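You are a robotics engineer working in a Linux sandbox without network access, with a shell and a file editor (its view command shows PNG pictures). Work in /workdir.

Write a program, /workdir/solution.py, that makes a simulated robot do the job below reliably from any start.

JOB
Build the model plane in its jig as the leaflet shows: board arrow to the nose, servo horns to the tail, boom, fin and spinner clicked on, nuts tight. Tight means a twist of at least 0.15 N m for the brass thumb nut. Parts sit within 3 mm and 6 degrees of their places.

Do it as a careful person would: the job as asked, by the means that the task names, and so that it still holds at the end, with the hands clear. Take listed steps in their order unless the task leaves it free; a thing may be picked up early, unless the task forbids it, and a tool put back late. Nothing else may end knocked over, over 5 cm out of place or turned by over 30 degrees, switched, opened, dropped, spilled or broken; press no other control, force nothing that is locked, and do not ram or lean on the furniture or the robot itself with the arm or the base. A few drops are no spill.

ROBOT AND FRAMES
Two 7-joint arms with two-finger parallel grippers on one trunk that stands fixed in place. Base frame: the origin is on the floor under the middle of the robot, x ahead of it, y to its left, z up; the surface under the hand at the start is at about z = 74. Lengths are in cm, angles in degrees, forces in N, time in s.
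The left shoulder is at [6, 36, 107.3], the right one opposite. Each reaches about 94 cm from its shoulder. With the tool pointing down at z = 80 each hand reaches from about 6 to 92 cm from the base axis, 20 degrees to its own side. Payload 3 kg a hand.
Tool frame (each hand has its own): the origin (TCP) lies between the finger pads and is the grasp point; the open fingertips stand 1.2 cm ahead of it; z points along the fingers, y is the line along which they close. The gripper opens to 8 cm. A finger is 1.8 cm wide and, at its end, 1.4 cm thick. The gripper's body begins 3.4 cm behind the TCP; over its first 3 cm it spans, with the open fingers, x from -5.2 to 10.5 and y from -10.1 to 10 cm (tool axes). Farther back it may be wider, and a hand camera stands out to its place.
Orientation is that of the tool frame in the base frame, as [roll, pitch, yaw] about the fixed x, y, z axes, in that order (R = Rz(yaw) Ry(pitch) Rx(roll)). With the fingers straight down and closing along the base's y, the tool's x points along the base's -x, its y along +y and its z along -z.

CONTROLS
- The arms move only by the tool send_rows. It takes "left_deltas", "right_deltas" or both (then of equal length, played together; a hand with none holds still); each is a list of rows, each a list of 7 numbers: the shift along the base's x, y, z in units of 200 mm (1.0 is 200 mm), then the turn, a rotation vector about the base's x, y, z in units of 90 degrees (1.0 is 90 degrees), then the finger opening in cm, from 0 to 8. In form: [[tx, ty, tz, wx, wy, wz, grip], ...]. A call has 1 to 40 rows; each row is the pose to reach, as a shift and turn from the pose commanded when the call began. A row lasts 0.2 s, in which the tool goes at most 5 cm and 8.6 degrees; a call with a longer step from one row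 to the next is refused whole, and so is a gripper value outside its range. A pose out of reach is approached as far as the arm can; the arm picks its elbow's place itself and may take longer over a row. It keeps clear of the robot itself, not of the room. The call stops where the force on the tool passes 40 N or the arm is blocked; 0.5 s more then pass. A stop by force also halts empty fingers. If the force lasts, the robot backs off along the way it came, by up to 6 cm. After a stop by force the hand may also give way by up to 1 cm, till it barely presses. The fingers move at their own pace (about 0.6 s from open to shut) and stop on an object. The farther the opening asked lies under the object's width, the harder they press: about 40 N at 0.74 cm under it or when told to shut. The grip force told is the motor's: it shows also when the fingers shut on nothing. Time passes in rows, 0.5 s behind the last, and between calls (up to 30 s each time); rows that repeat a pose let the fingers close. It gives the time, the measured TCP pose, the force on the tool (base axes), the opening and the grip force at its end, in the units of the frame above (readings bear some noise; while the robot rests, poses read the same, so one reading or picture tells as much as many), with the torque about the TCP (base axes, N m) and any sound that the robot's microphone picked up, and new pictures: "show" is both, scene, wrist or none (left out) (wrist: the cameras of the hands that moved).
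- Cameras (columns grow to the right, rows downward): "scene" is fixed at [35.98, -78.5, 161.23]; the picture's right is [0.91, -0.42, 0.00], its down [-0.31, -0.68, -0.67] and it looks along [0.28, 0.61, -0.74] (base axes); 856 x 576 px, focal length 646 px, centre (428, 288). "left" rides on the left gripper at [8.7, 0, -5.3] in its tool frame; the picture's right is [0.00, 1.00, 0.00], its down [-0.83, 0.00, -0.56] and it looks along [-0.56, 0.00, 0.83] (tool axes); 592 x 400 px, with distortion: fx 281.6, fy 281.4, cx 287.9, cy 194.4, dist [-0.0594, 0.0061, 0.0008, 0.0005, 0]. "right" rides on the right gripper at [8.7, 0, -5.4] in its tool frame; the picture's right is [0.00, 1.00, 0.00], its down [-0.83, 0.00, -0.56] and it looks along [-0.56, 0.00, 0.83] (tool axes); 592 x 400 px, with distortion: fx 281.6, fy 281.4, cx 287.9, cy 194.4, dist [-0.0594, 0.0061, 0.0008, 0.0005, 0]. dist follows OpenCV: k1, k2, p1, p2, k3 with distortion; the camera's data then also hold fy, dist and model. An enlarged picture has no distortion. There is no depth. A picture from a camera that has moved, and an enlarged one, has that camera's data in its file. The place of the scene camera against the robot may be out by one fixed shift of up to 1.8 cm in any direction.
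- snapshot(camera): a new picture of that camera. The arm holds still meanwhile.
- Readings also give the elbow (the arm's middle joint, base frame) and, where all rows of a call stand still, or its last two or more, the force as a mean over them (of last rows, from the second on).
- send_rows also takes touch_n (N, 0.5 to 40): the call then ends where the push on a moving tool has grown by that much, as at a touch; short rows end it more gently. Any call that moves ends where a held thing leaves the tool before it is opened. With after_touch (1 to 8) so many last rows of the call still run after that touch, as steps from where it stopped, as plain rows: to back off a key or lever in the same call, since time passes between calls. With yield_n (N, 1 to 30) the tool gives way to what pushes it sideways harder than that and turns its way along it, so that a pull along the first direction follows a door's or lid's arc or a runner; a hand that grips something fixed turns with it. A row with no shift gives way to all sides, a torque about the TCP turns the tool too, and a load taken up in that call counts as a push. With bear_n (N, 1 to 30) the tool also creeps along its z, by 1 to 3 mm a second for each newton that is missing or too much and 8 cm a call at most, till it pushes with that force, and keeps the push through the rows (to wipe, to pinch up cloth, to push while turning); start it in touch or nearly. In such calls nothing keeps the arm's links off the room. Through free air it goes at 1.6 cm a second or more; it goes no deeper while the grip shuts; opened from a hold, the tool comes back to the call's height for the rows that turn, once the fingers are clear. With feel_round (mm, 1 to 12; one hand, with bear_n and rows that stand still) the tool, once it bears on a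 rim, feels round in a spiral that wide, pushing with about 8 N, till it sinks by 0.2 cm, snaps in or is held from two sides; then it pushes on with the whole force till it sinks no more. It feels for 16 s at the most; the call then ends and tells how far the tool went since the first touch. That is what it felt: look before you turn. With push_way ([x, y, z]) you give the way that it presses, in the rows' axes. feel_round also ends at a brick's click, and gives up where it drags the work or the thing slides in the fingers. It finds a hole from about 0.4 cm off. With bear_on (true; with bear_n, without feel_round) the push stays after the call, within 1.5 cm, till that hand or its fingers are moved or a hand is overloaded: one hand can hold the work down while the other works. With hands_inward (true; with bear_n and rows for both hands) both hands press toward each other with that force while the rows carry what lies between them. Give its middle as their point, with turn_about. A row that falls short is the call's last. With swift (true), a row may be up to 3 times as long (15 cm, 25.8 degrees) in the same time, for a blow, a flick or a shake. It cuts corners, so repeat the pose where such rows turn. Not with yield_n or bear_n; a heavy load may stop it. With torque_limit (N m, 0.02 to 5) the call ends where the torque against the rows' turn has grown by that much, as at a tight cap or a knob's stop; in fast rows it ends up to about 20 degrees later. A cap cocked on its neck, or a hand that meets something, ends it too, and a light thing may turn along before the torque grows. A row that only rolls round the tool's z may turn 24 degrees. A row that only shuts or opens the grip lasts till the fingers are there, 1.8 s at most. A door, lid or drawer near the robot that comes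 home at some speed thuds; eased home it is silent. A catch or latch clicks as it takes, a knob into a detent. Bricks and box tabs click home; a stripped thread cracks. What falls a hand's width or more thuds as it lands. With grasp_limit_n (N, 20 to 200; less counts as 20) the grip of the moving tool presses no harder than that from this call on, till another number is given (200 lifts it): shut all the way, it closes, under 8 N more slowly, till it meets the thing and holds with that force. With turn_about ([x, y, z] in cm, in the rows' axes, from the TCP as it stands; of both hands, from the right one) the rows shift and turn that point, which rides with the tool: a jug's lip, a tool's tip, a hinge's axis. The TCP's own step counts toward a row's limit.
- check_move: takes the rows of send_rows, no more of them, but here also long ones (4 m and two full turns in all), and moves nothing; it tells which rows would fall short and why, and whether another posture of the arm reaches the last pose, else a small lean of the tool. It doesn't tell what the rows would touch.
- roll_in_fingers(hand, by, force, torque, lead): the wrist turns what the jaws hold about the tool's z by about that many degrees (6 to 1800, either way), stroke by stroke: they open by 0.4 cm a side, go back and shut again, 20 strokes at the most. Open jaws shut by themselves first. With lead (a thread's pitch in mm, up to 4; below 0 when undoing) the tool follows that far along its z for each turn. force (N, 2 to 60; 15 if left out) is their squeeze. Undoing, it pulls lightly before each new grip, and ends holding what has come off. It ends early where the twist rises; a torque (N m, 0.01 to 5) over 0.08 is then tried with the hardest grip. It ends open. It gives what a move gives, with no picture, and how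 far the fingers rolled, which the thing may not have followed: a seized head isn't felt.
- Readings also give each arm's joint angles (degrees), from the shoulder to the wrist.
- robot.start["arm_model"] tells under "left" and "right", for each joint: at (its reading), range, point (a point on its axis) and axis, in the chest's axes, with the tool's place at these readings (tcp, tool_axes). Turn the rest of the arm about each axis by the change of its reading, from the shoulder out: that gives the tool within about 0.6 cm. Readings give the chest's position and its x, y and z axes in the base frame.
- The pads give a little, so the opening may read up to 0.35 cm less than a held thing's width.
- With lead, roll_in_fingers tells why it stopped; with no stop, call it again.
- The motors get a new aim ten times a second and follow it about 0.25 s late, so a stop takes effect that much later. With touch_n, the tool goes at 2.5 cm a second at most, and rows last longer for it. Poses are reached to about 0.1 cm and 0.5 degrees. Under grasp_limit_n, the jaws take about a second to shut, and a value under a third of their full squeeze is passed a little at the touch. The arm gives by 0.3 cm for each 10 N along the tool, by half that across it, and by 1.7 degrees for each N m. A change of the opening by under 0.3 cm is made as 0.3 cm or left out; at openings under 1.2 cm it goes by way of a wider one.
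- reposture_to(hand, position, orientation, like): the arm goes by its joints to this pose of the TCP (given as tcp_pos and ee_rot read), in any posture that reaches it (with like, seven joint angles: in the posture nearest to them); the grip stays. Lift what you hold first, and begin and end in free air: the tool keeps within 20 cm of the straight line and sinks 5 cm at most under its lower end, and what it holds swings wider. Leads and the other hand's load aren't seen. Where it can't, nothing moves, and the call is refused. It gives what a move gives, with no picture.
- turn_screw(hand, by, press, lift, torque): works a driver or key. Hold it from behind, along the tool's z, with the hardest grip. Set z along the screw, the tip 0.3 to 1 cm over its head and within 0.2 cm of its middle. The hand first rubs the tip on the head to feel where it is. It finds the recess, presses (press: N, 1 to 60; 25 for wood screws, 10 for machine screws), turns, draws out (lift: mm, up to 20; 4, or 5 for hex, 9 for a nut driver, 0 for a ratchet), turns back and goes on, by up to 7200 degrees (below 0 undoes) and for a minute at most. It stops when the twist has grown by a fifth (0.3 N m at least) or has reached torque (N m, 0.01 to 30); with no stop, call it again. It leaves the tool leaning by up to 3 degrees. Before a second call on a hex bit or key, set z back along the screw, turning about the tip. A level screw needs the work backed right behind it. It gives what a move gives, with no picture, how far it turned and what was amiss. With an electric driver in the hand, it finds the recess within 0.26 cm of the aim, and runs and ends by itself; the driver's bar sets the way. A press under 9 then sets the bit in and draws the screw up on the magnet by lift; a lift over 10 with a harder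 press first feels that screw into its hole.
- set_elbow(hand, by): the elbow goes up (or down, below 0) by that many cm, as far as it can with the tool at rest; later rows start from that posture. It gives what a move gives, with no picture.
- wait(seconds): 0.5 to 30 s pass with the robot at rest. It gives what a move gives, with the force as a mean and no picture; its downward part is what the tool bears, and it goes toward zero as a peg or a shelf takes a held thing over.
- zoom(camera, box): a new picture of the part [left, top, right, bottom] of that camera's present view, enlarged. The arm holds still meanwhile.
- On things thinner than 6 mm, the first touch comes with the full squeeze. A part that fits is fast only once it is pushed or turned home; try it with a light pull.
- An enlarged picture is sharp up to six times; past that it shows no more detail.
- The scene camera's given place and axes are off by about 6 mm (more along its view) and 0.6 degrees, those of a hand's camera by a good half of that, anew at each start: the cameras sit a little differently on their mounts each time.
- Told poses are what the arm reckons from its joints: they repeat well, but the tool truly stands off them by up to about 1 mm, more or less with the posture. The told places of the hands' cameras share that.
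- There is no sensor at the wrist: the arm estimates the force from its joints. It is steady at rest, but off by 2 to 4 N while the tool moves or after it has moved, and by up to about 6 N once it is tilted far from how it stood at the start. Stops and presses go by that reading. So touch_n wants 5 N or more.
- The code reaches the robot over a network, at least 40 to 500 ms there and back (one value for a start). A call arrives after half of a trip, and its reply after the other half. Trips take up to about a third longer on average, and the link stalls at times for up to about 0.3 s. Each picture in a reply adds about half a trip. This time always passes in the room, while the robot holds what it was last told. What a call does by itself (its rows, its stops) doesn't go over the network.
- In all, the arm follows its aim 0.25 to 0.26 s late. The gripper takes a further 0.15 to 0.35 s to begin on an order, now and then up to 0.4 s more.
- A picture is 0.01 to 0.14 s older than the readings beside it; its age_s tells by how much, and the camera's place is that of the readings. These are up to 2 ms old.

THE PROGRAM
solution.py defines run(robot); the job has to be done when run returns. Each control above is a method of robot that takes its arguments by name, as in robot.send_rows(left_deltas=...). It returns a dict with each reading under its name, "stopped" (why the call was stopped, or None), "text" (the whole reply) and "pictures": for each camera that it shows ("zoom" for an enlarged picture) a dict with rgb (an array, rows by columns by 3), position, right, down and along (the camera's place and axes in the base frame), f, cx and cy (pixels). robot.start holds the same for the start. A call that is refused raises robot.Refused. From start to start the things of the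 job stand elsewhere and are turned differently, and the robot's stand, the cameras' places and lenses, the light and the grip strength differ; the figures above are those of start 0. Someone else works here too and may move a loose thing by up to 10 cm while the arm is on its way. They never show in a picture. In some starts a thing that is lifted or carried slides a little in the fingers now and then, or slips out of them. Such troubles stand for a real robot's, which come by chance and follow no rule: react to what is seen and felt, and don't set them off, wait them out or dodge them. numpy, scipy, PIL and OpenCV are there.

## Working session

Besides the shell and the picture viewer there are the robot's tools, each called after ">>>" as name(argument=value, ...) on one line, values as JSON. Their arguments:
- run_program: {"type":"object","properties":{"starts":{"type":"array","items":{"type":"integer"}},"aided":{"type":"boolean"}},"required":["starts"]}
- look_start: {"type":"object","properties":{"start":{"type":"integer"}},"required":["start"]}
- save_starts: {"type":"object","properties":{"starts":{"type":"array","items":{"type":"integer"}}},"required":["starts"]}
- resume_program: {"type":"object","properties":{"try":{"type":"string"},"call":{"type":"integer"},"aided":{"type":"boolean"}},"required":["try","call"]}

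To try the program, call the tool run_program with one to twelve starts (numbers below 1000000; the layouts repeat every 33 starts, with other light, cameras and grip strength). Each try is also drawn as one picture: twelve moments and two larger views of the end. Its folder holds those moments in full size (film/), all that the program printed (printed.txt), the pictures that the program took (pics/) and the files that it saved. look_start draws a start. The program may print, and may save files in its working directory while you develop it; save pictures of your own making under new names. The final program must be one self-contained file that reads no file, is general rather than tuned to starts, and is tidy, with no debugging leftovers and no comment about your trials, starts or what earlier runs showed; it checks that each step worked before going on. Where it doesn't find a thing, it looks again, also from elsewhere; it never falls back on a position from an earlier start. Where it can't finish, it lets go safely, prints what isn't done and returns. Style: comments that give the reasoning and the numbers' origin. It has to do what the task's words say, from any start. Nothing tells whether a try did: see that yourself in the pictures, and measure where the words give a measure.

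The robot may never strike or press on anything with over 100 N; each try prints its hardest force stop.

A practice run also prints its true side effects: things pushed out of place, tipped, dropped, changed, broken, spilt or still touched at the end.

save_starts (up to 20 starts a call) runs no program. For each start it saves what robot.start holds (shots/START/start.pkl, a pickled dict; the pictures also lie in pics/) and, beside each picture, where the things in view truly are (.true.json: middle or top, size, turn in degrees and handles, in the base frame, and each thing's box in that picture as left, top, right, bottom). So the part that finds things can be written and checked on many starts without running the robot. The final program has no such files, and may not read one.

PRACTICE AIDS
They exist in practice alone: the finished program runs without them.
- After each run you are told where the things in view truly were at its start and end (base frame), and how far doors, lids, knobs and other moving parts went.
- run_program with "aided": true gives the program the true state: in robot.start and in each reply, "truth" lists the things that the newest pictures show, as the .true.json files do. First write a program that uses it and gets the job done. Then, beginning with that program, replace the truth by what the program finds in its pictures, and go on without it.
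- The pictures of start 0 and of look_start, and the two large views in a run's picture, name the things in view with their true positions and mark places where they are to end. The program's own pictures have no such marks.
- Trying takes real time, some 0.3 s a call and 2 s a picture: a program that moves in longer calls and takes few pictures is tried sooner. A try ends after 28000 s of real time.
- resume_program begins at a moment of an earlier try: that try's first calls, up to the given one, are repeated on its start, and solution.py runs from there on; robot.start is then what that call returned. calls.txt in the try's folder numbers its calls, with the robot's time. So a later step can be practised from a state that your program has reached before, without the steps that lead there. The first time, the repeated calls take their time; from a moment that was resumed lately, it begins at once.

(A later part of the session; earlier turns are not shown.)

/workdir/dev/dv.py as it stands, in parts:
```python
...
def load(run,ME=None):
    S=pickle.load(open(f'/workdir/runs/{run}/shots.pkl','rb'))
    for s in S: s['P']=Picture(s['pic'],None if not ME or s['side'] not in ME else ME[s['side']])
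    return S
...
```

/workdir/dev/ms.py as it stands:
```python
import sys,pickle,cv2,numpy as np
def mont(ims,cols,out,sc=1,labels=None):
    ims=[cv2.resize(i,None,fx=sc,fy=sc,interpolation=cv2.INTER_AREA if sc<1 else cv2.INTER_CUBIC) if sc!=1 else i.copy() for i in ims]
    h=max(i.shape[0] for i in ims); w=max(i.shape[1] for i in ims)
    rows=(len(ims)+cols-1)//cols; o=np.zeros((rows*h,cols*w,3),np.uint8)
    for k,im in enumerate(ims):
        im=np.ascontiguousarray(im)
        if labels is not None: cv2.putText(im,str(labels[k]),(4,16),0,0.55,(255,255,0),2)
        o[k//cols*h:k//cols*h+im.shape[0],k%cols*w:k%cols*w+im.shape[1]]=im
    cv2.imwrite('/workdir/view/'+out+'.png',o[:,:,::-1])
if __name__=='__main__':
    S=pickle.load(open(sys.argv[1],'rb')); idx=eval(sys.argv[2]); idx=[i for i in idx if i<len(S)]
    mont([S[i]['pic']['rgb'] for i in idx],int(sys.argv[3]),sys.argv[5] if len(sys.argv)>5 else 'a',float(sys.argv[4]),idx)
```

```bash
cd /workdir && python3 -c "
import pickle
print({k:round(float(v),3) for k,v in pickle.load(open('dev/fus.pkl','rb')).items()})
print({k:round(float(v),3) for k,v in pickle.load(open('dev/jig.pkl','rb')).items()})
for r in ['009_start11','009_start10','010_start11']:
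    try:
        S=pickle.load(open(f'runs/{r}/shots.pkl','rb'))
        print(r,[(i,s['tag'],s['side'][0],'W' if 'dist' in s['pic'] else 'z') for i,s in enumerate(S)])
    except Exception as e: print(r,e)
"; cat dev/m1.py dev/m2.py dev/m3.py; cat dev/e3.py; ls shots/11 shots/11/pics; python3 -c "
import json,glob
f=glob.glob('/workdir/shots/11/pics/*scene*true.json')[0]
print(open(f).read()[:3000])"
```

```text
{'L': 13.003, 'W': 4.502, 'H': 9.129, 'w': 0.283, 'B': 6.587, 'Fl': 6.8, 'rx': -10.413, 'ra': 1.145, 'rb': 2.044, 'rh': 7.451, 'sx': -5.81, 'sy': 1.7, 'sa': 1.447, 'sb': 0.715, 'sh': 7.853, 'bx': 9.201, 'ba': 3.158, 'bb': 1.556, 'bh': 7.654, 't': 0.27, 'c': 0.117, 'ch': 0.186, 'p0': -1.808, 'p1': 1.794, 'py': 1.801, 'pr': 0.198, 'ph': 9.255, 'prt': 0.103, 'pc': 0.172, 'w0': 0.312, 'w1': 5.5, 'wy': 6.503, 'wz0': 6.581, 'wz1': 7.324, 'gx': 1.598, 'gy': 5.501, 'gr': 0.303, 'gh': 9.254, 'grt': 0.193, 'gc': 0.065, 'ux': 3.994, 'uy': 5.501, 'ur': 0.279, 'uh': 12.157, 'urt': 0.205, 'uc': 0.154, 't0': -17.402, 'ty': 1.196, 'tz0': 6.574, 'tz1': 7.326, 'q0': -14.214, 'q1': -16.217, 'qr': 0.299, 'qh': 8.949, 'qrt': 0.21, 'qc': 0.116, 'nx': 16.01, 'ny': 2.304, 'r0': 14.833, 'r1': 15.756, 'ry': 0.685, 'rz': 7.315, 's0': 12.689, 's1': 13.956, 'si': 2.066, 'sz': 9.948, 'l0': 13.577, 'ly': 1.486, 'lc': 0.15}
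{'b0': -29.961, 'b1': 13.995, 'bw': 2.991, 'bh': 0.746, 'c0': -0.775, 'c1': 2.18, 'cw': 14.588, 'ch': 0.729, 'wi': 13.409, 'wh': 7.305, 'tp0': -29.38, 'tp1': -28.226, 'tw': 1.578, 'th': 7.307, 'r0': -12.78, 'r1': -11.612, 'rw': 5.195, 'f0': 11.629, 'f1': 12.777, 'ki': 4.479, 'kh': 7.658, 'e0': -13.612, 'e1': -12.807, 'y0': 2.799, 'y1': 4.208, 'eh': 7.656, 'n0': 12.809, 'n1': 13.605, 'm0': -15.983, 'm1': -14.83, 'mw': 1.19, 'ez': 5.161}
009_start11 [(0, 'nose', 'r', 'W'), (1, 'nose', 'r', 'z'), (2, 'nose', 'r', 'z'), (3, 'nose', 'r', 'W'), (4, 'nose', 'r', 'z'), (5, 'nose', 'r', 'z'), (6, 'nose', 'r', 'W'), (7, 'nose', 'r', 'z'), (8, 'nose', 'r', 'z'), (9, 'nose', 'r', 'W'), (10, 'nose', 'r', 'z'), (11, 'nose', 'r', 'z'), (12, 'nose', 'r', 'W'), (13, 'nose', 'r', 'z'), (14, 'nose', 'r', 'z'), (15, 'spinner', 'r', 'W'), (16, 'spinner', 'r', 'z'), (17, 'spinner', 'r', 'W'), (18, 'spinner', 'r', 'z'), (19, 'spinner', 'r', 'W'), (20, 'spinner', 'r', 'z'), (21, 'spinner', 'r', 'W'), (22, 'spinner', 'r', 'z'), (23, 'fin', 'r', 'W'), (24, 'fin', 'r', 'z'), (25, 'fin', 'r', 'W'), (26, 'fin', 'r', 'z'), (27, 'gwing', 'r', 'W'), (28, 'gwing', 'r', 'z'), (29, 'gwing', 'r', 'W'), (30, 'gwing', 'r', 'z'), (31, 'rwing', 'r', 'W'), (32, 'rwing', 'r', 'z'), (33, 'rwing', 'r', 'W'), (34, 'rwing', 'r', 'z'), (35, 'rwing', 'r', 'W'), (36, 'rwing', 'r', 'z'), (37, 'board', 'r', 'W'), (38, 'board', 'r', 'z'), (39, 'board', 'r', 'W'), (40, 'board', 'r', 'z'), (41, 'board', 'r', 'W'), (42, 'board', 'r', 'z'), (43, 'motor', 'r', 'W'), (44, 'motor', 'r', 'z'), (45, 'motor', 'r', 'W'), (46, 'motor', 'r', 'z'), (47, 'motor', 'r', 'W'), (48, 'motor', 'r', 'z'), (49, 'spacer', 'r', 'W'), (50, 'spacer', 'r', 'z'), (51, 'spacer', 'r', 'W'), (52, 'spacer', 'r', 'z'), (53, 'spacer', 'r', 'W'), (54, 'spacer',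 'r', 'z'), (55, 'spacer', 'r', 'W'), (56, 'spacer', 'r', 'z'), (57, 'nut', 'l', 'W'), (58, 'nut', 'l', 'z'), (59, 'nut', 'l', 'W'), (60, 'nut', 'l', 'z'), (61, 'servo', 'l', 'W'), (62, 'servo', 'l', 'z'), (63, 'servo', 'l', 'W'), (64, 'servo', 'l', 'z'), (65, 'tailplane', 'l', 'W'), (66, 'tailplane', 'l', 'z'), (67, 'tailplane', 'l', 'W'), (68, 'tailplane', 'l', 'z'), (69, 'tailplane', 'l', 'W'), (70, 'tailplane', 'l', 'z'), (71, 'tailplane', 'l', 'W'), (72, 'tailplane', 'l', 'z'), (73, 'battery', 'l', 'W'), (74, 'battery', 'l', 'z'), (75, 'battery', 'l', 'W'), (76, 'battery', 'l', 'z'), (77, 'battery', 'l', 'W'), (78, 'battery', 'l', 'z'), (79, 'battery', 'l', 'W'), (80, 'battery', 'l', 'z'), (81, 'receiver', 'l', 'W'), (82, 'receiver', 'l', 'z'), (83, 'receiver', 'l', 'W'), (84, 'receiver', 'l', 'z'), (85, 'receiver', 'l', 'W'), (86, 'receiver', 'l', 'z'), (87, 'receiver', 'l', 'W'), (88, 'receiver', 'l', 'z')]
009_start10 [(0, 'fus', 'l', 'W'), (1, 'fus', 'l', 'z'), (2, 'fus', 'l', 'z'), (3, 'fus', 'l', 'W'), (4, 'fus', 'l', 'z'), (5, 'fus', 'l', 'z'), (6, 'fus', 'l', 'W'), (7, 'fus', 'l', 'z'), (8, 'fus', 'l', 'z'), (9, 'fus', 'l', 'W'), (10, 'fus', 'l', 'z'), (11, 'fus', 'l', 'z'), (12, 'fus', 'l', 'W'), (13, 'fus', 'l', 'z'), (14, 'fus', 'l', 'z'), (15, 'boom', 'l', 'W'), (16, 'boom', 'l', 'z'), (17, 'boom', 'l', 'z'), (18, 'boom', 'l', 'z'), (19, 'boom', 'l', 'W'), (20, 'boom', 'l', 'z'), (21, 'boom', 'l', 'z'), (22, 'boom', 'l', 'z'), (23, 'boom', 'l', 'W'), (24, 'boom', 'l', 'z'), (25, 'boom', 'l', 'z'), (26, 'boom', 'l', 'z'), (27, 'prop', 'l', 'W'), (28, 'prop', 'l', 'z'), (29, 'prop', 'l', 'z'), (30, 'prop', 'l', 'W'), (31, 'prop', 'l', 'z'), (32, 'prop', 'l', 'z'), (33, 'prop', 'l', 'W'), (34, 'prop', 'l', 'z'), (35, 'prop', 'l', 'z'), (36, 'prop', 'l', 'W'),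 (37, 'prop', 'l', 'z'), (38, 'prop', 'l', 'z'), (39, 'bridge', 'l', 'W'), (40, 'bridge', 'l', 'z'), (41, 'bridge', 'l', 'W'), (42, 'bridge', 'l', 'z'), (43, 'bridge', 'l', 'W'), (44, 'bridge', 'l', 'z'), (45, 'hand', 'l', 'W'), (46, 'hand', 's', 'z'), (47, 'hand', 's', 'z'), (48, 'hand', 'l', 'W'), (49, 'hand', 's', 'z'), (50, 'hand', 's', 'z'), (51, 'hand', 'l', 'W'), (52, 'hand', 's', 'z'), (53, 'hand', 's', 'z'), (54, 'hand', 'l', 'W'), (55, 'hand', 's', 'z'), (56, 'hand', 's', 'z')]
010_start11 [Errno 2] No such file or directory: 'runs/010_start11/shots.pkl'
exec(open('/workdir/dev/dv.py').read())
S=load('007_start3')
def raw(i,u,v,k=.8):
    p=S[i]['pic']; K=np.array([[p['f'],0,p['cx']],[0,p['f'],p['cy']],[0,0,1]])
    return cv2.undistortPoints(np.array([[[u/k,v/k]]]),K,p['dist'],P=K)[0,0]
P=lambda *i:[S[j]['P'] for j in i]
print('tail near',tri(P(0,8,12),[raw(0,323,157),raw(8,291,101),raw(12,253,241)]))
print('tail far',tri(P(0,8,12),[raw(0,306,209),raw(8,340,153),raw(12,174,241)]))
print('nose near',tri(P(0,4),[raw(0,68,158),raw(4,144,9)]))
exec(open('/workdir/dev/dv.py').read())
S=load('007_start3')
F=shift(66.7,-3.2,74)@turn(Z,-91.6)
par=dict(L=12.5,W=4.2,H=9.4,w=.3,B=6.8)
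def build(p):
    L,W,H,w,B=[p[k] for k in 'L W H w B'.split()]
    return Shape([box(-L,L,W-w,W,B,H,'w'),box(-L,L,-W,w-W,B,H,'w'),box(-L,w-L,w-W,W-w,B,H,'w'),box(L-w,L,w-W,W-w,B,H,'w'),box(-L,L,-W,W,B,B+.3,'w',traced=False)],step=.15)
ME={'left':np.eye(4),'right':np.eye(4)}
g=dict(T=F,shots=[s for s in S if 'dist' in s['pic']],me={'left':'left','right':'right'})

par.update(L=13.,W=4.5); g['T']=shift(67.2,-3.4,73.8)@turn(Z,-90)
bundle(build,par,[],[g],ME,sig=(8,6,4,3,2))
g['shots']=S
bundle(build,par,[],[g],ME,sig=(6,4,3))
bundle(build,par,['L','W','B'],[g],ME,sig=(3,2,1.5),jit=.03)
bundle(build,par,['L','W','w','B'],[g],ME,sig=(1.5,1.2,1),jit=.03)
print(show(g['T']),[show(m) for m in ME.values()])
print(np.array([show(s['jit']) for s in S if 'dist' in s['pic']]))
F=g['T']
pickle.dump((F,ME,[s.get('jit',np.eye(4)) for s in S]),open('/workdir/dev/cal3.pkl','wb'))
mont([ortho(S[20]['P'],F,-31,17,-16,16,0.6,.05,2),ortho(S[12]['P'],F,-31,17,-16,16,6.8,.05,2)],2,'a')
exec(open('/workdir/dev/dv.py').read())
F,ME,_=pickle.load(open('/workdir/dev/cal3.pkl','rb'))
F=shift(67.1,-3.5,74)@turn(Z,-90)
S=load('011_start3',ME)
cell={k:(j%4*473.6,j//4*320) for j,k in enumerate([1,6,11,16,21,26,8,36,37,46,47,48,49,57,61,67])}
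def T(name,*a):
    P=[S[i]['P'] for i,_,_ in a]; uv=[((u-cell[i][0])/.8,(v-cell[i][1])/.8) for i,u,v in a]
    p=tri(P,uv); print(name,apply(inv(F),p),[round(float(np.linalg.norm(q.project(p)-w)),1) for q,w in zip(P,uv)])
T('shelf front stbd top',(11,1291,95),(6,748,35),(16,1772,78),(21,348,471))
T('shelf front port top',(11,1093,94),(6,611,146),(16,1561,78),(21,217,353))
T('rest top front stbd',(11,1222,103),(6,705,93),(16,1698,103))
T('rest top back port',(11,1161,147),(6,686,148),(16,1634,131))
T('side top back stbd outer',(11,1305,265),(6,857,219),(16,1769,281),(21,257,637))
T('side top front port outer',(11,1080,202),(6,666,289),(16,1560,249),(21,148,497))
T('lip top inner front stbd',(11,1265,205),(16,1734,256))
T('lip top inner back stbd',(11,1265,220),(6,796,211))
S7=load('007_start3',ME)
for nm,a in dict(stud=[(1,730,210),(9,619,883-640)],).items(): pass
ims=[ortho(S[35]['P'],F,-13,5,-7,7,z,.025) for z in (7.8,)]+[ortho(S[70]['P'],F,-19,-1,-7,7,7.8,.025)]
mont(ims,2,'a')
print([ (i,s['tag']) for i,s in enumerate(S) if 'dist' in s['pic']])
def proj(pic,P):
    d=np.atleast_2d(P)-pic['position']; z=d@pic['along']; x=d@pic['right']/z; y=d@pic['down']/z
    if 'dist' in pic:
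        k=pic['dist']; r=x*x+y*y; s=1+k[0]*r+k[1]*r*r; x,y=x*s,y*s
    return np.c_[pic['cx']+pic['f']*x,pic['cy']+pic['f']*y],z
def hit(pic,u,v,z):
    d=pic['along']+pic['right']*(u-pic['cx'])/pic['f']+pic['down']*(v-pic['cy'])/pic['f']; return pic['position']+d*(z-pic['position'][2])/d[2]
SHOTS=[]
def run(robot):
    A={'right':Arm(robot,'right'),'left':Arm(robot,'left')}; K={k:Kin(robot.start,k) for k in A}
    park={'left':[35,50,112],'right':[35,-50,112]}
    T={}
    for t in robot.start['truth']: T.setdefault(t['name'],[]).append(t)
    def view(side,tag,target,dist,yaw,tilt,pts,zmin=93):
        a=A[side]; p,R=look_pose(target,dist,yaw,tilt)
        q,ok=K[side].ik(p,R,np.radians(a.q))
        if not ok or p[2]<zmin-6: print('skip',tag,yaw,tilt,p); return
        a.go([a.p[0],a.p[1],max(a.p[2],97)]) if a.p[2]<96 else 0
        y0=getattr(a,'yaw',0)
        if abs(yaw-y0)>120: a.go(a.p,Rz((yaw-y0)/2)@a.R)
        a.yaw=yaw
        a.go([p[0],p[1],max(p[2],97)],R); o=a.go(p,R,hold=2,show='wrist'); pic=o['pictures'][side]
        SHOTS.append(dict(tag=tag,side=side,pic=pic,p=a.mp,R=a.mR,q=a.q,truth=o.get('truth')))
        for P,size in pts:
            uv,z=proj(pic,np.array(P,float)); w=max(49.4,size/z[0]*pic['f']/2); h=w*400/592; u,v=uv[0]
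            u=np.clip(u,w,592-w); v=np.clip(v,h,400-h)
            o=robot.zoom(camera=side,box=[u-w,v-h,u+w,v+h])
            SHOTS.append(dict(tag=tag,side=side,pic=o['pictures']['zoom'],p=a.mp,R=a.mR,q=a.q,truth=o.get('truth')))
    sc=robot.start['pictures']['scene']
    A['left'].go(park['left'])
    def part(side,tag,c,size,yaws):
        for k,yaw in enumerate(yaws):
            view(side,tag,c,24 if k else 20,yaw,(8,50,50,50)[k],[(c,size)],88)
    if abs(T['red motor'][0]['centre'][0]-41)<1.5:
        C=np.array([67,-1,83.])
        for yaw,tilt in ((0,20),(60,45),(90,20),(90,60),(130,45),(-60,30)):
            view('right','nose',C+[0,-14,0],22,yaw,tilt,[(C+[0,-15,0],10),(C+[0,-6,0],14)])
        part('right','spinner',hit(sc,600,523,75),8,(20,0,100,-80))
        part('right','fin',hit(sc,318,355,75),15,(20,0,100,-80))
        part('right','gwing',T['green-tipped wing'][0]['centre'],22,(20,0,100,-80))
        part('right','rwing',T['red-tipped wing'][0]['centre'],22,(0,0,70,-70))
        part('right','board',T['controller board'][0]['centre'],10,(20,70,100,0))
        part('right','motor',T['red motor'][0]['centre'],10,(20,0,90,-60))
        part('right','spacer',[46,-27,74.6],4,(20,0,100,-80))
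        A['right'].go([45,-35,108],Rz(0)@DOWN); A['right'].go(park['right'],DOWN); A['right'].yaw=0
        part('left','nut',hit(sc,303,243,74.6),6,(0,0,-100,60))
        part('left','servo',[44,25,75.8],8,(0,0,-90,70))
        part('left','tailplane',T['cardboard tailplane'][0]['centre'],20,(0,0,-90,70))
        part('left','battery',T['yellow battery'][0]['centre'],11,(0,0,-90,-40))
        part('left','receiver',T['purple receiver'][0]['centre'],8,(0,0,-60,-30))
    else:
        A['right'].go(park['right'],DOWN)
        C=np.array([63,5,83.])
        for yaw,tilt in ((0,20),(-60,45),(-90,20),(-130,45),(50,30)):
            view('left','fus',C,24,yaw,tilt,[(C+[0,8,0],14),(C+[0,-6,0],14)])
        c=np.array(T['tail boom'][0]['centre'])
        for yaw,tilt in ((0,8),(0,55),(-90,50),(70,50),(-170,50)):
            view('left','boom',c,24,yaw,tilt,[(c,24),(c+[1.3,-7,0],9),(c-[1.3,-7,0],9)],88)
        c=np.array(T['small propeller'][0]['centre'])
        for yaw,tilt in ((0,20),(0,60),(-70,50),(60,50)):
            view('left','prop',c,24,yaw,tilt,[(c,20),(c,7)],88)
        part('left','bridge',T['wing bridge'][0]['centre'],18,(0,-30,-80,20))
        A['left'].go([50,25,100],DOWN); A['left'].go([55,-10,100],DOWN,g=3,hold=3)
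        for k,(yaw,g) in enumerate(((65,3),(-25,3),(-25,8),(-115,0))):
            o=A['left'].go([55,-10,100],Rz(yaw)@DOWN,g=g,hold=5,show='both'); a=A['left']
            SHOTS.append(dict(tag='hand',side='left',pic=o['pictures']['left'],p=a.mp,R=a.mR,q=a.q,gap=a.gap))
            for P,size in ((a.mp+[0,0,12],55),(a.mp+[0,0,2],16)):
                uv,z=proj(sc,P); w=size/z[0]*sc['f']/2; h=w*576/856; u,v=uv[0]
                try:
                    o=robot.zoom(camera='scene',box=[max(0,u-w),max(0,v-h),u+w,v+h]); SHOTS.append(dict(tag='hand',side='scene',pic=o['pictures']['zoom'],p=a.mp,R=a.mR,q=a.q,gap=a.gap))
                except robot.Refused as e: print(e)
    pickle.dump(SHOTS,open('shots.pkl','wb'))
    print([(i,s['tag']) for i,s in enumerate(SHOTS) if i==0 or SHOTS[i-1]['tag']!=s['tag']])
shots/11:
pics
start.pkl

shots/11/pics:
000_left.json
000_left.png
000_left.true.json
000_right.json
000_right.png
000_right.true.json
000_scene.json
000_scene.png
000_scene.true.json
{"time_s": 0.0, "things": [{"name": "yellow battery", "centre": [63.7, 32.2, 75.1], "size": [6.2, 3.0, 2.2], "yaw": 72.0, "tilt": 0, "foot_top_z": [74.0, 76.2], "box": [417, 171, 433, 193]}, {"name": "purple receiver", "centre": [53.1, 4.6, 74.9], "size": [2.2, 4.0, 1.8], "yaw": 4.0, "tilt": 0, "foot_top_z": [74.0, 75.8], "box": [395, 257, 412, 279]}, {"name": "tail servo", "centre": [46.9, 6.1, 75.8], "size": [4.4, 1.3, 3.6], "yaw": 115.0, "tilt": 0, "foot_top_z": [74.0, 77.6], "box": [361, 256, 377, 275]}, {"name": "tail servo", "centre": [43.9, 25.4, 75.8], "size": [4.4, 1.3, 3.6], "yaw": -178.0, "tilt": 0, "foot_top_z": [74.0, 77.6], "box": [332, 200, 352, 218]}, {"name": "blue spacer", "centre": [46.6, 13.7, 74.6], "size": [1.2, 1.2, 1.3], "yaw": 103.0, "tilt": 0, "foot_top_z": [74.0,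 75.3], "box": [360, 241, 367, 249]}, {"name": "blue spacer", "centre": [80.8, 5.0, 74.6], "size": [1.2, 1.2, 1.3], "yaw": 156.0, "tilt": 0, "foot_top_z": [74.0, 75.3], "box": [534, 242, 541, 251]}, {"name": "blue spacer", "centre": [77.2, -0.1, 74.6], "size": [1.2, 1.2, 1.3], "yaw": 4.0, "tilt": 0, "foot_top_z": [74.0, 75.3], "box": [526, 261, 532, 270]}, {"name": "blue spacer", "centre": [45.5, -27.0, 74.6], "size": [1.2, 1.2, 1.3], "yaw": -64.0, "tilt": 0, "foot_top_z": [74.0, 75.3], "box": [391, 404, 399, 414]}, {"name": "controller board", "centre": [75.6, -18.3, 74.5], "size": [5.0, 5.0, 1.1], "yaw": 45.0, "tilt": 0, "foot_top_z": [74.0, 75.1], "box": [536, 322, 574, 352]}, {"name": "cardboard tailplane", "centre": [49.8, 46.7, 74.6], "size": [5.2, 15.2, 1.2], "yaw": 111.0, "tilt": 0, "foot_top_z": [74.0, 75.2], "box": [328, 150, 388, 175]}, {"name": "green-tipped wing", "centre": [45.6, -41.5, 75.5], "size": [8.8, 14.4, 3.0], "yaw": -69.0, "tilt": 0, "foot_top_z": [74.0, 77.0], "box": [356, 453, 475, 530]}, {"name": "red-tipped wing", "centre": [77.1, -36.9, 75.5], "size": [8.8, 14.4, 3.0], "yaw": -16.0, "tilt": 0, "foot_top_z": [74.0, 77.0], "box": [579, 384, 653, 468]}, {"name": "wing bridge", "centre": [91.0, 25.2, 74.4], "size": [2.6, 13.4, 0.8], "yaw": 0.0, "tilt": 0, "foot_top_z": [74.0, 74.8], "box": [533, 168, 559, 201]}, {"name": "red motor", "centre": [40.7, -2.7, 76.7], "size": [3.8, 3.8, 5.5], "yaw": 160.0, "tilt": 0, "foot_top_z": [74.0, 79.5], "box": [333, 286, 357, 316]}, {"name": "small propeller", "centre": [79.9, 18.2, 74.5], "size": [15.2, 1.7, 1.0], "yaw": 98.0, "tilt": 0, "foot_top_z": [74.0, 75.0], "box": [496, 191, 529, 230]}, {"name": "tail boom", "centre": [69.6, 18.7, 75.9], "size": [17.8, 2.0, 3.8], "yaw": -87.0, "tilt": 0, "foot_top_z":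 [74.0, 77.8], "box": [449, 182, 485, 242]}]}
```

View /workdir/start0/pics/000_scene.png

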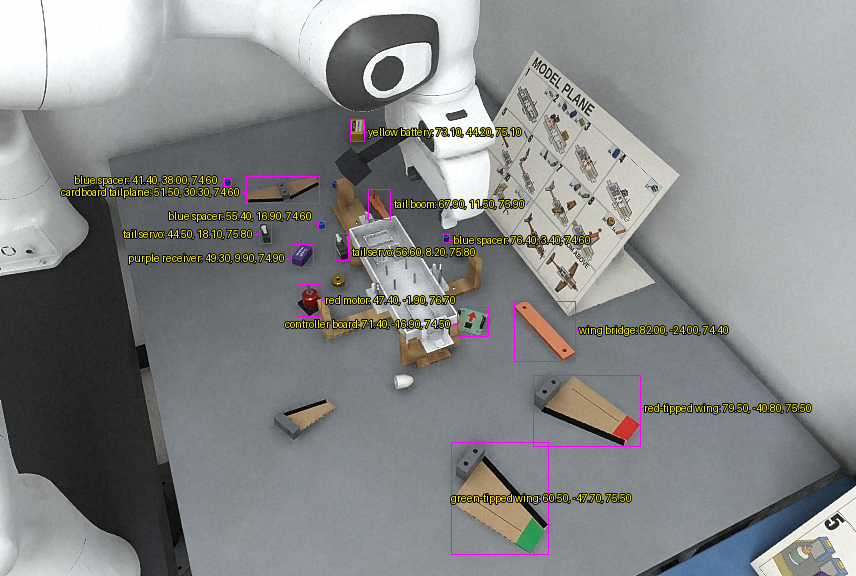

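```bash
cd /workdir && python3 dev/ms.py runs/009_start11/shots.pkl "[16,18,20,22,24,26,28,30,32,34,36,38]" 3 1 a && python3 dev/ms.py runs/009_start11/shots.pkl "[40,42,44,46,48,50,52,58,60,62,64,66]" 3 1 b
```

```text
(no output)
```

View /workdir/view/a.png

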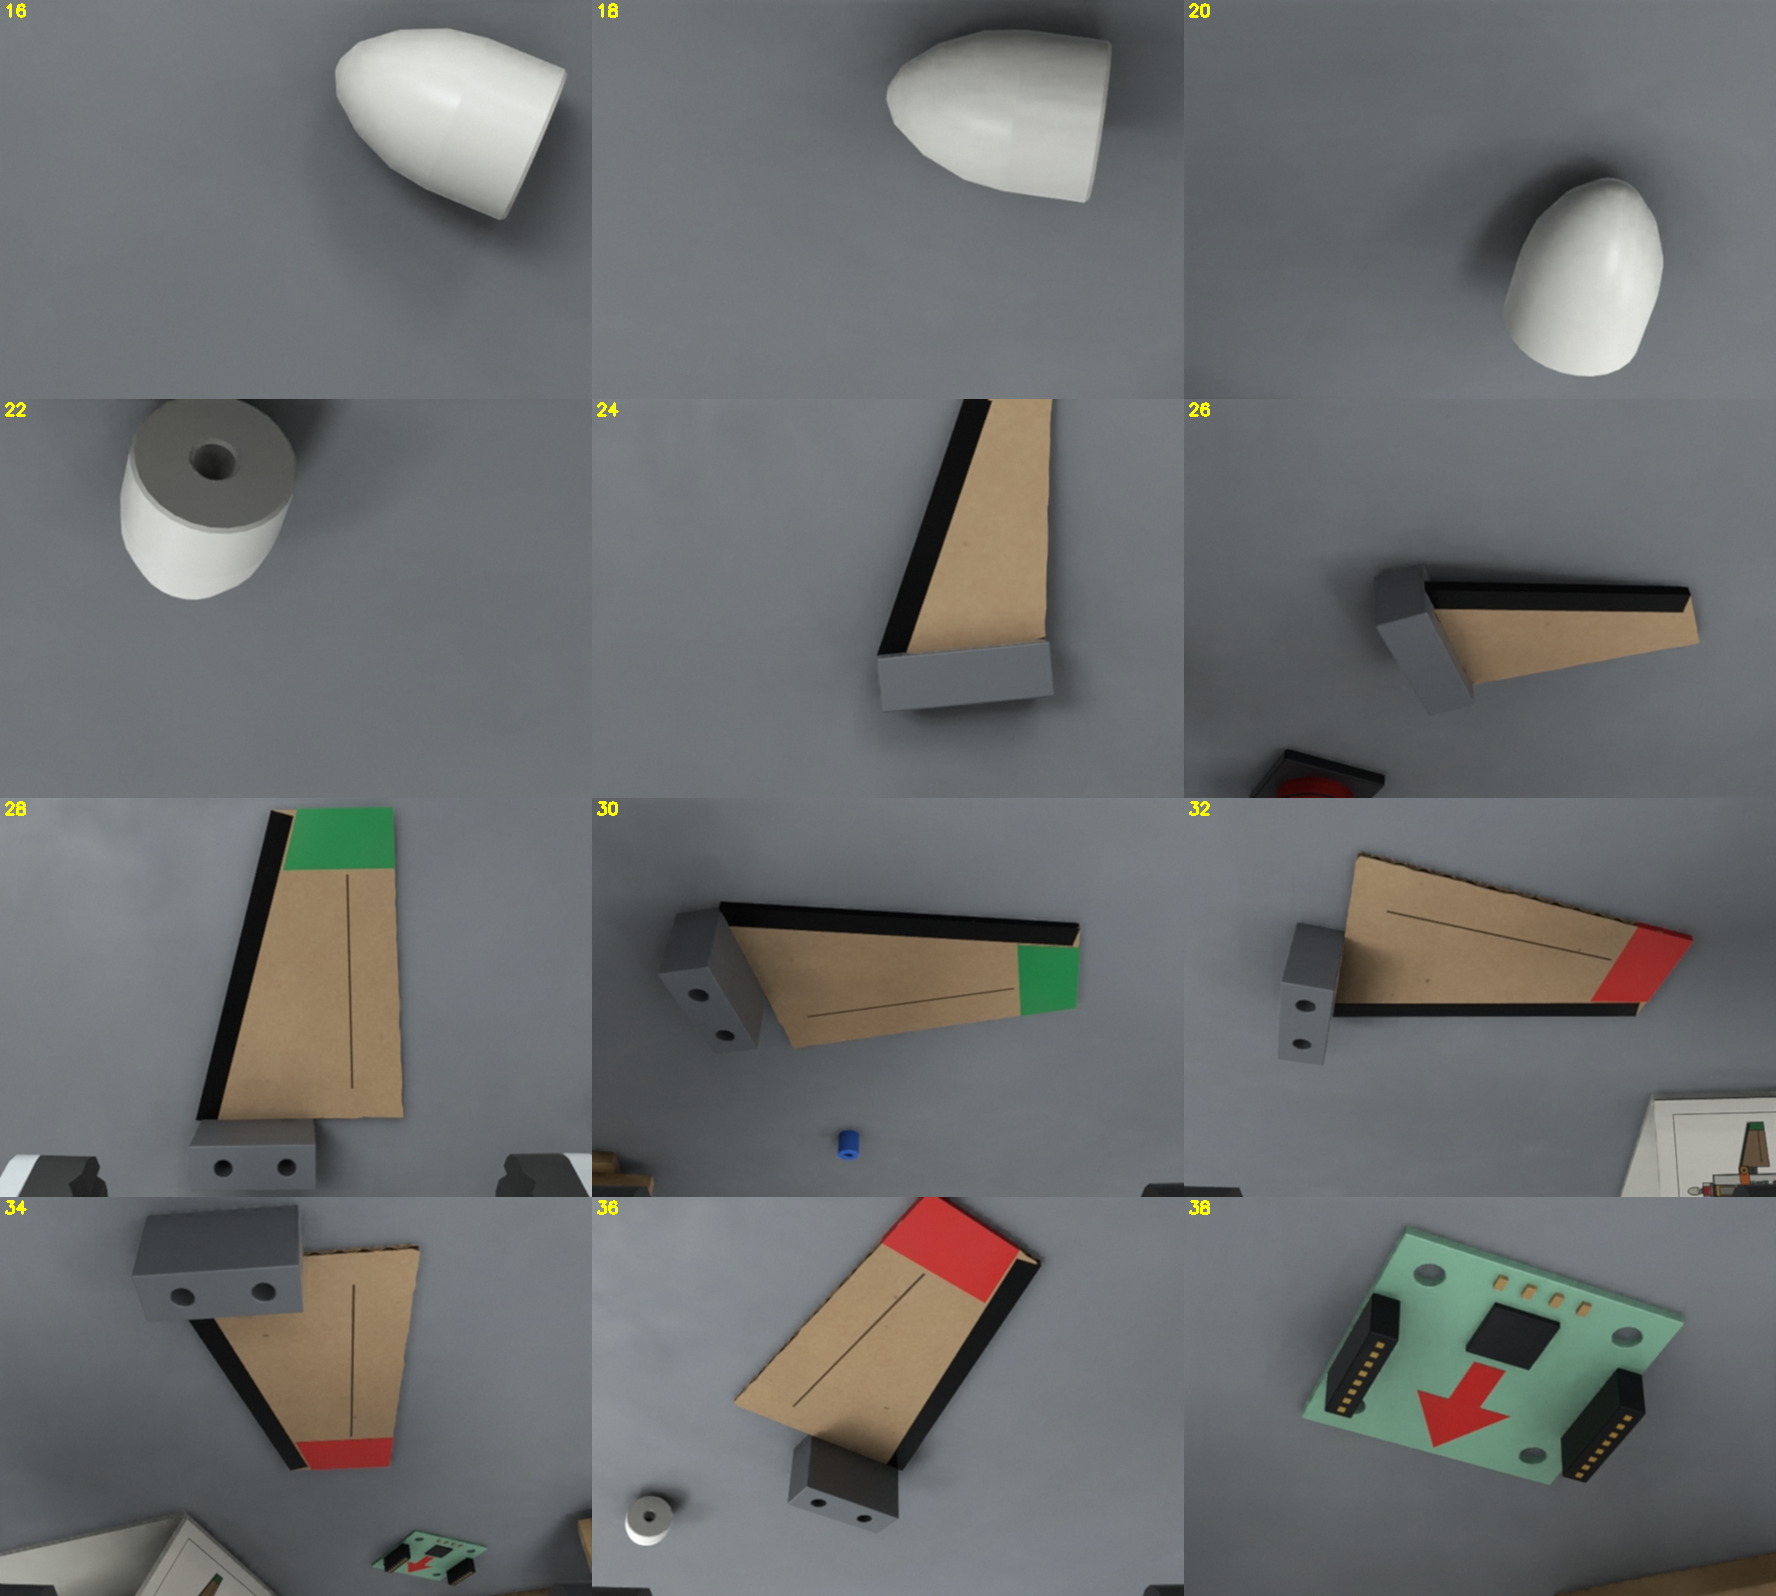

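View /workdir/view/b.png

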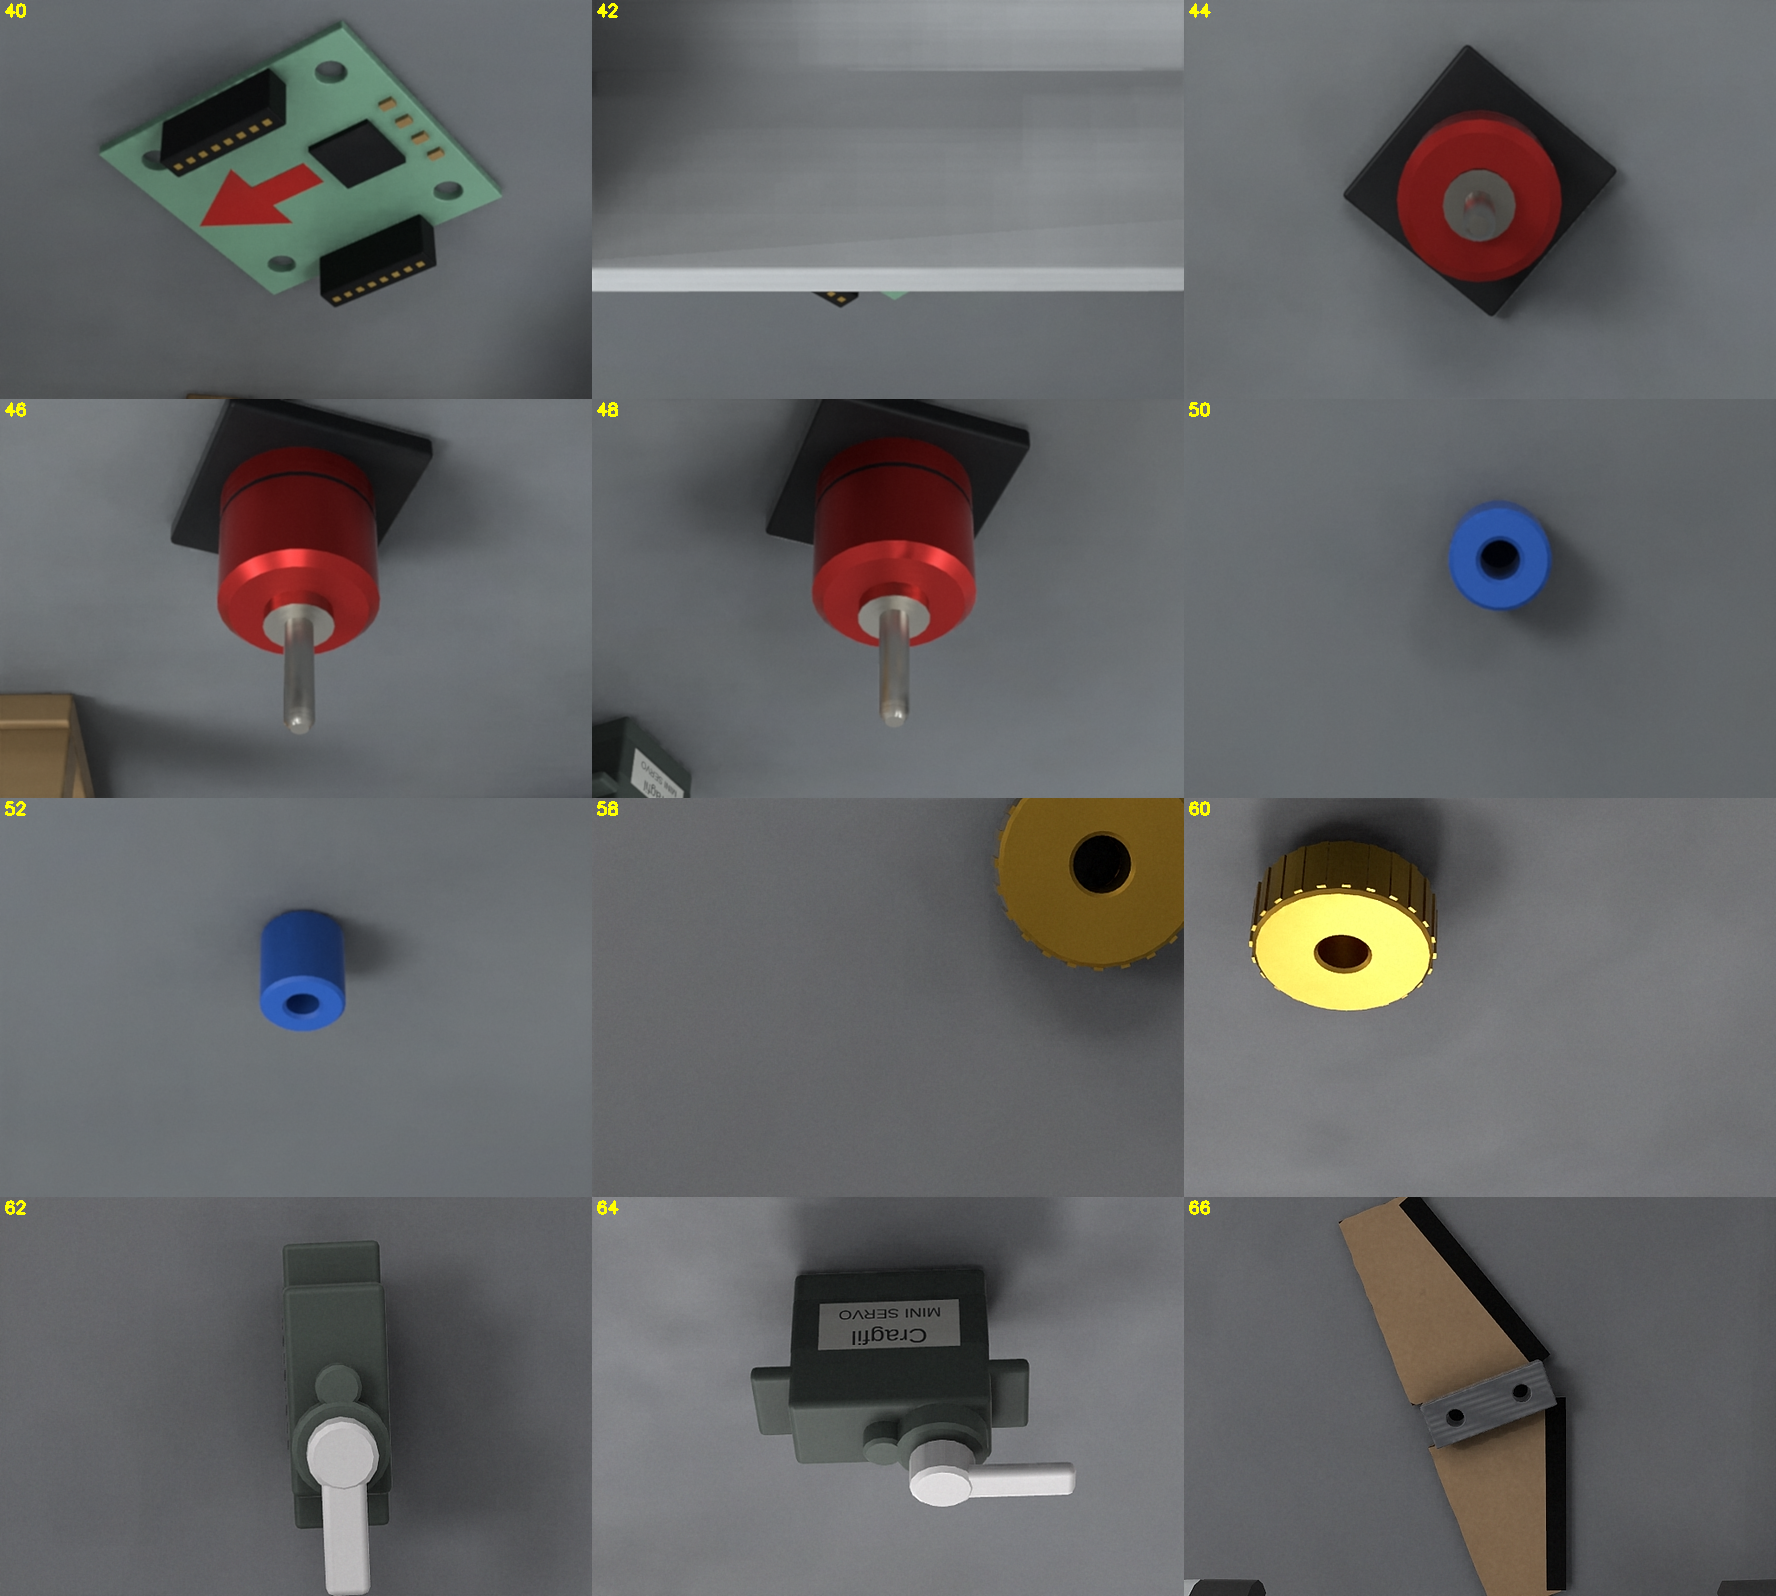

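```bash
cd /workdir && python3 dev/ms.py runs/009_start11/shots.pkl "[68,70,72,74,76,78,82,84,88]" 3 .8 a && python3 dev/ms.py runs/009_start10/shots.pkl "[16,17,18,20,21,22,24,25,26,28,29,31,32,34,35,37,38,40,42,44]" 4 .75 b
```

```text
(no output)
```

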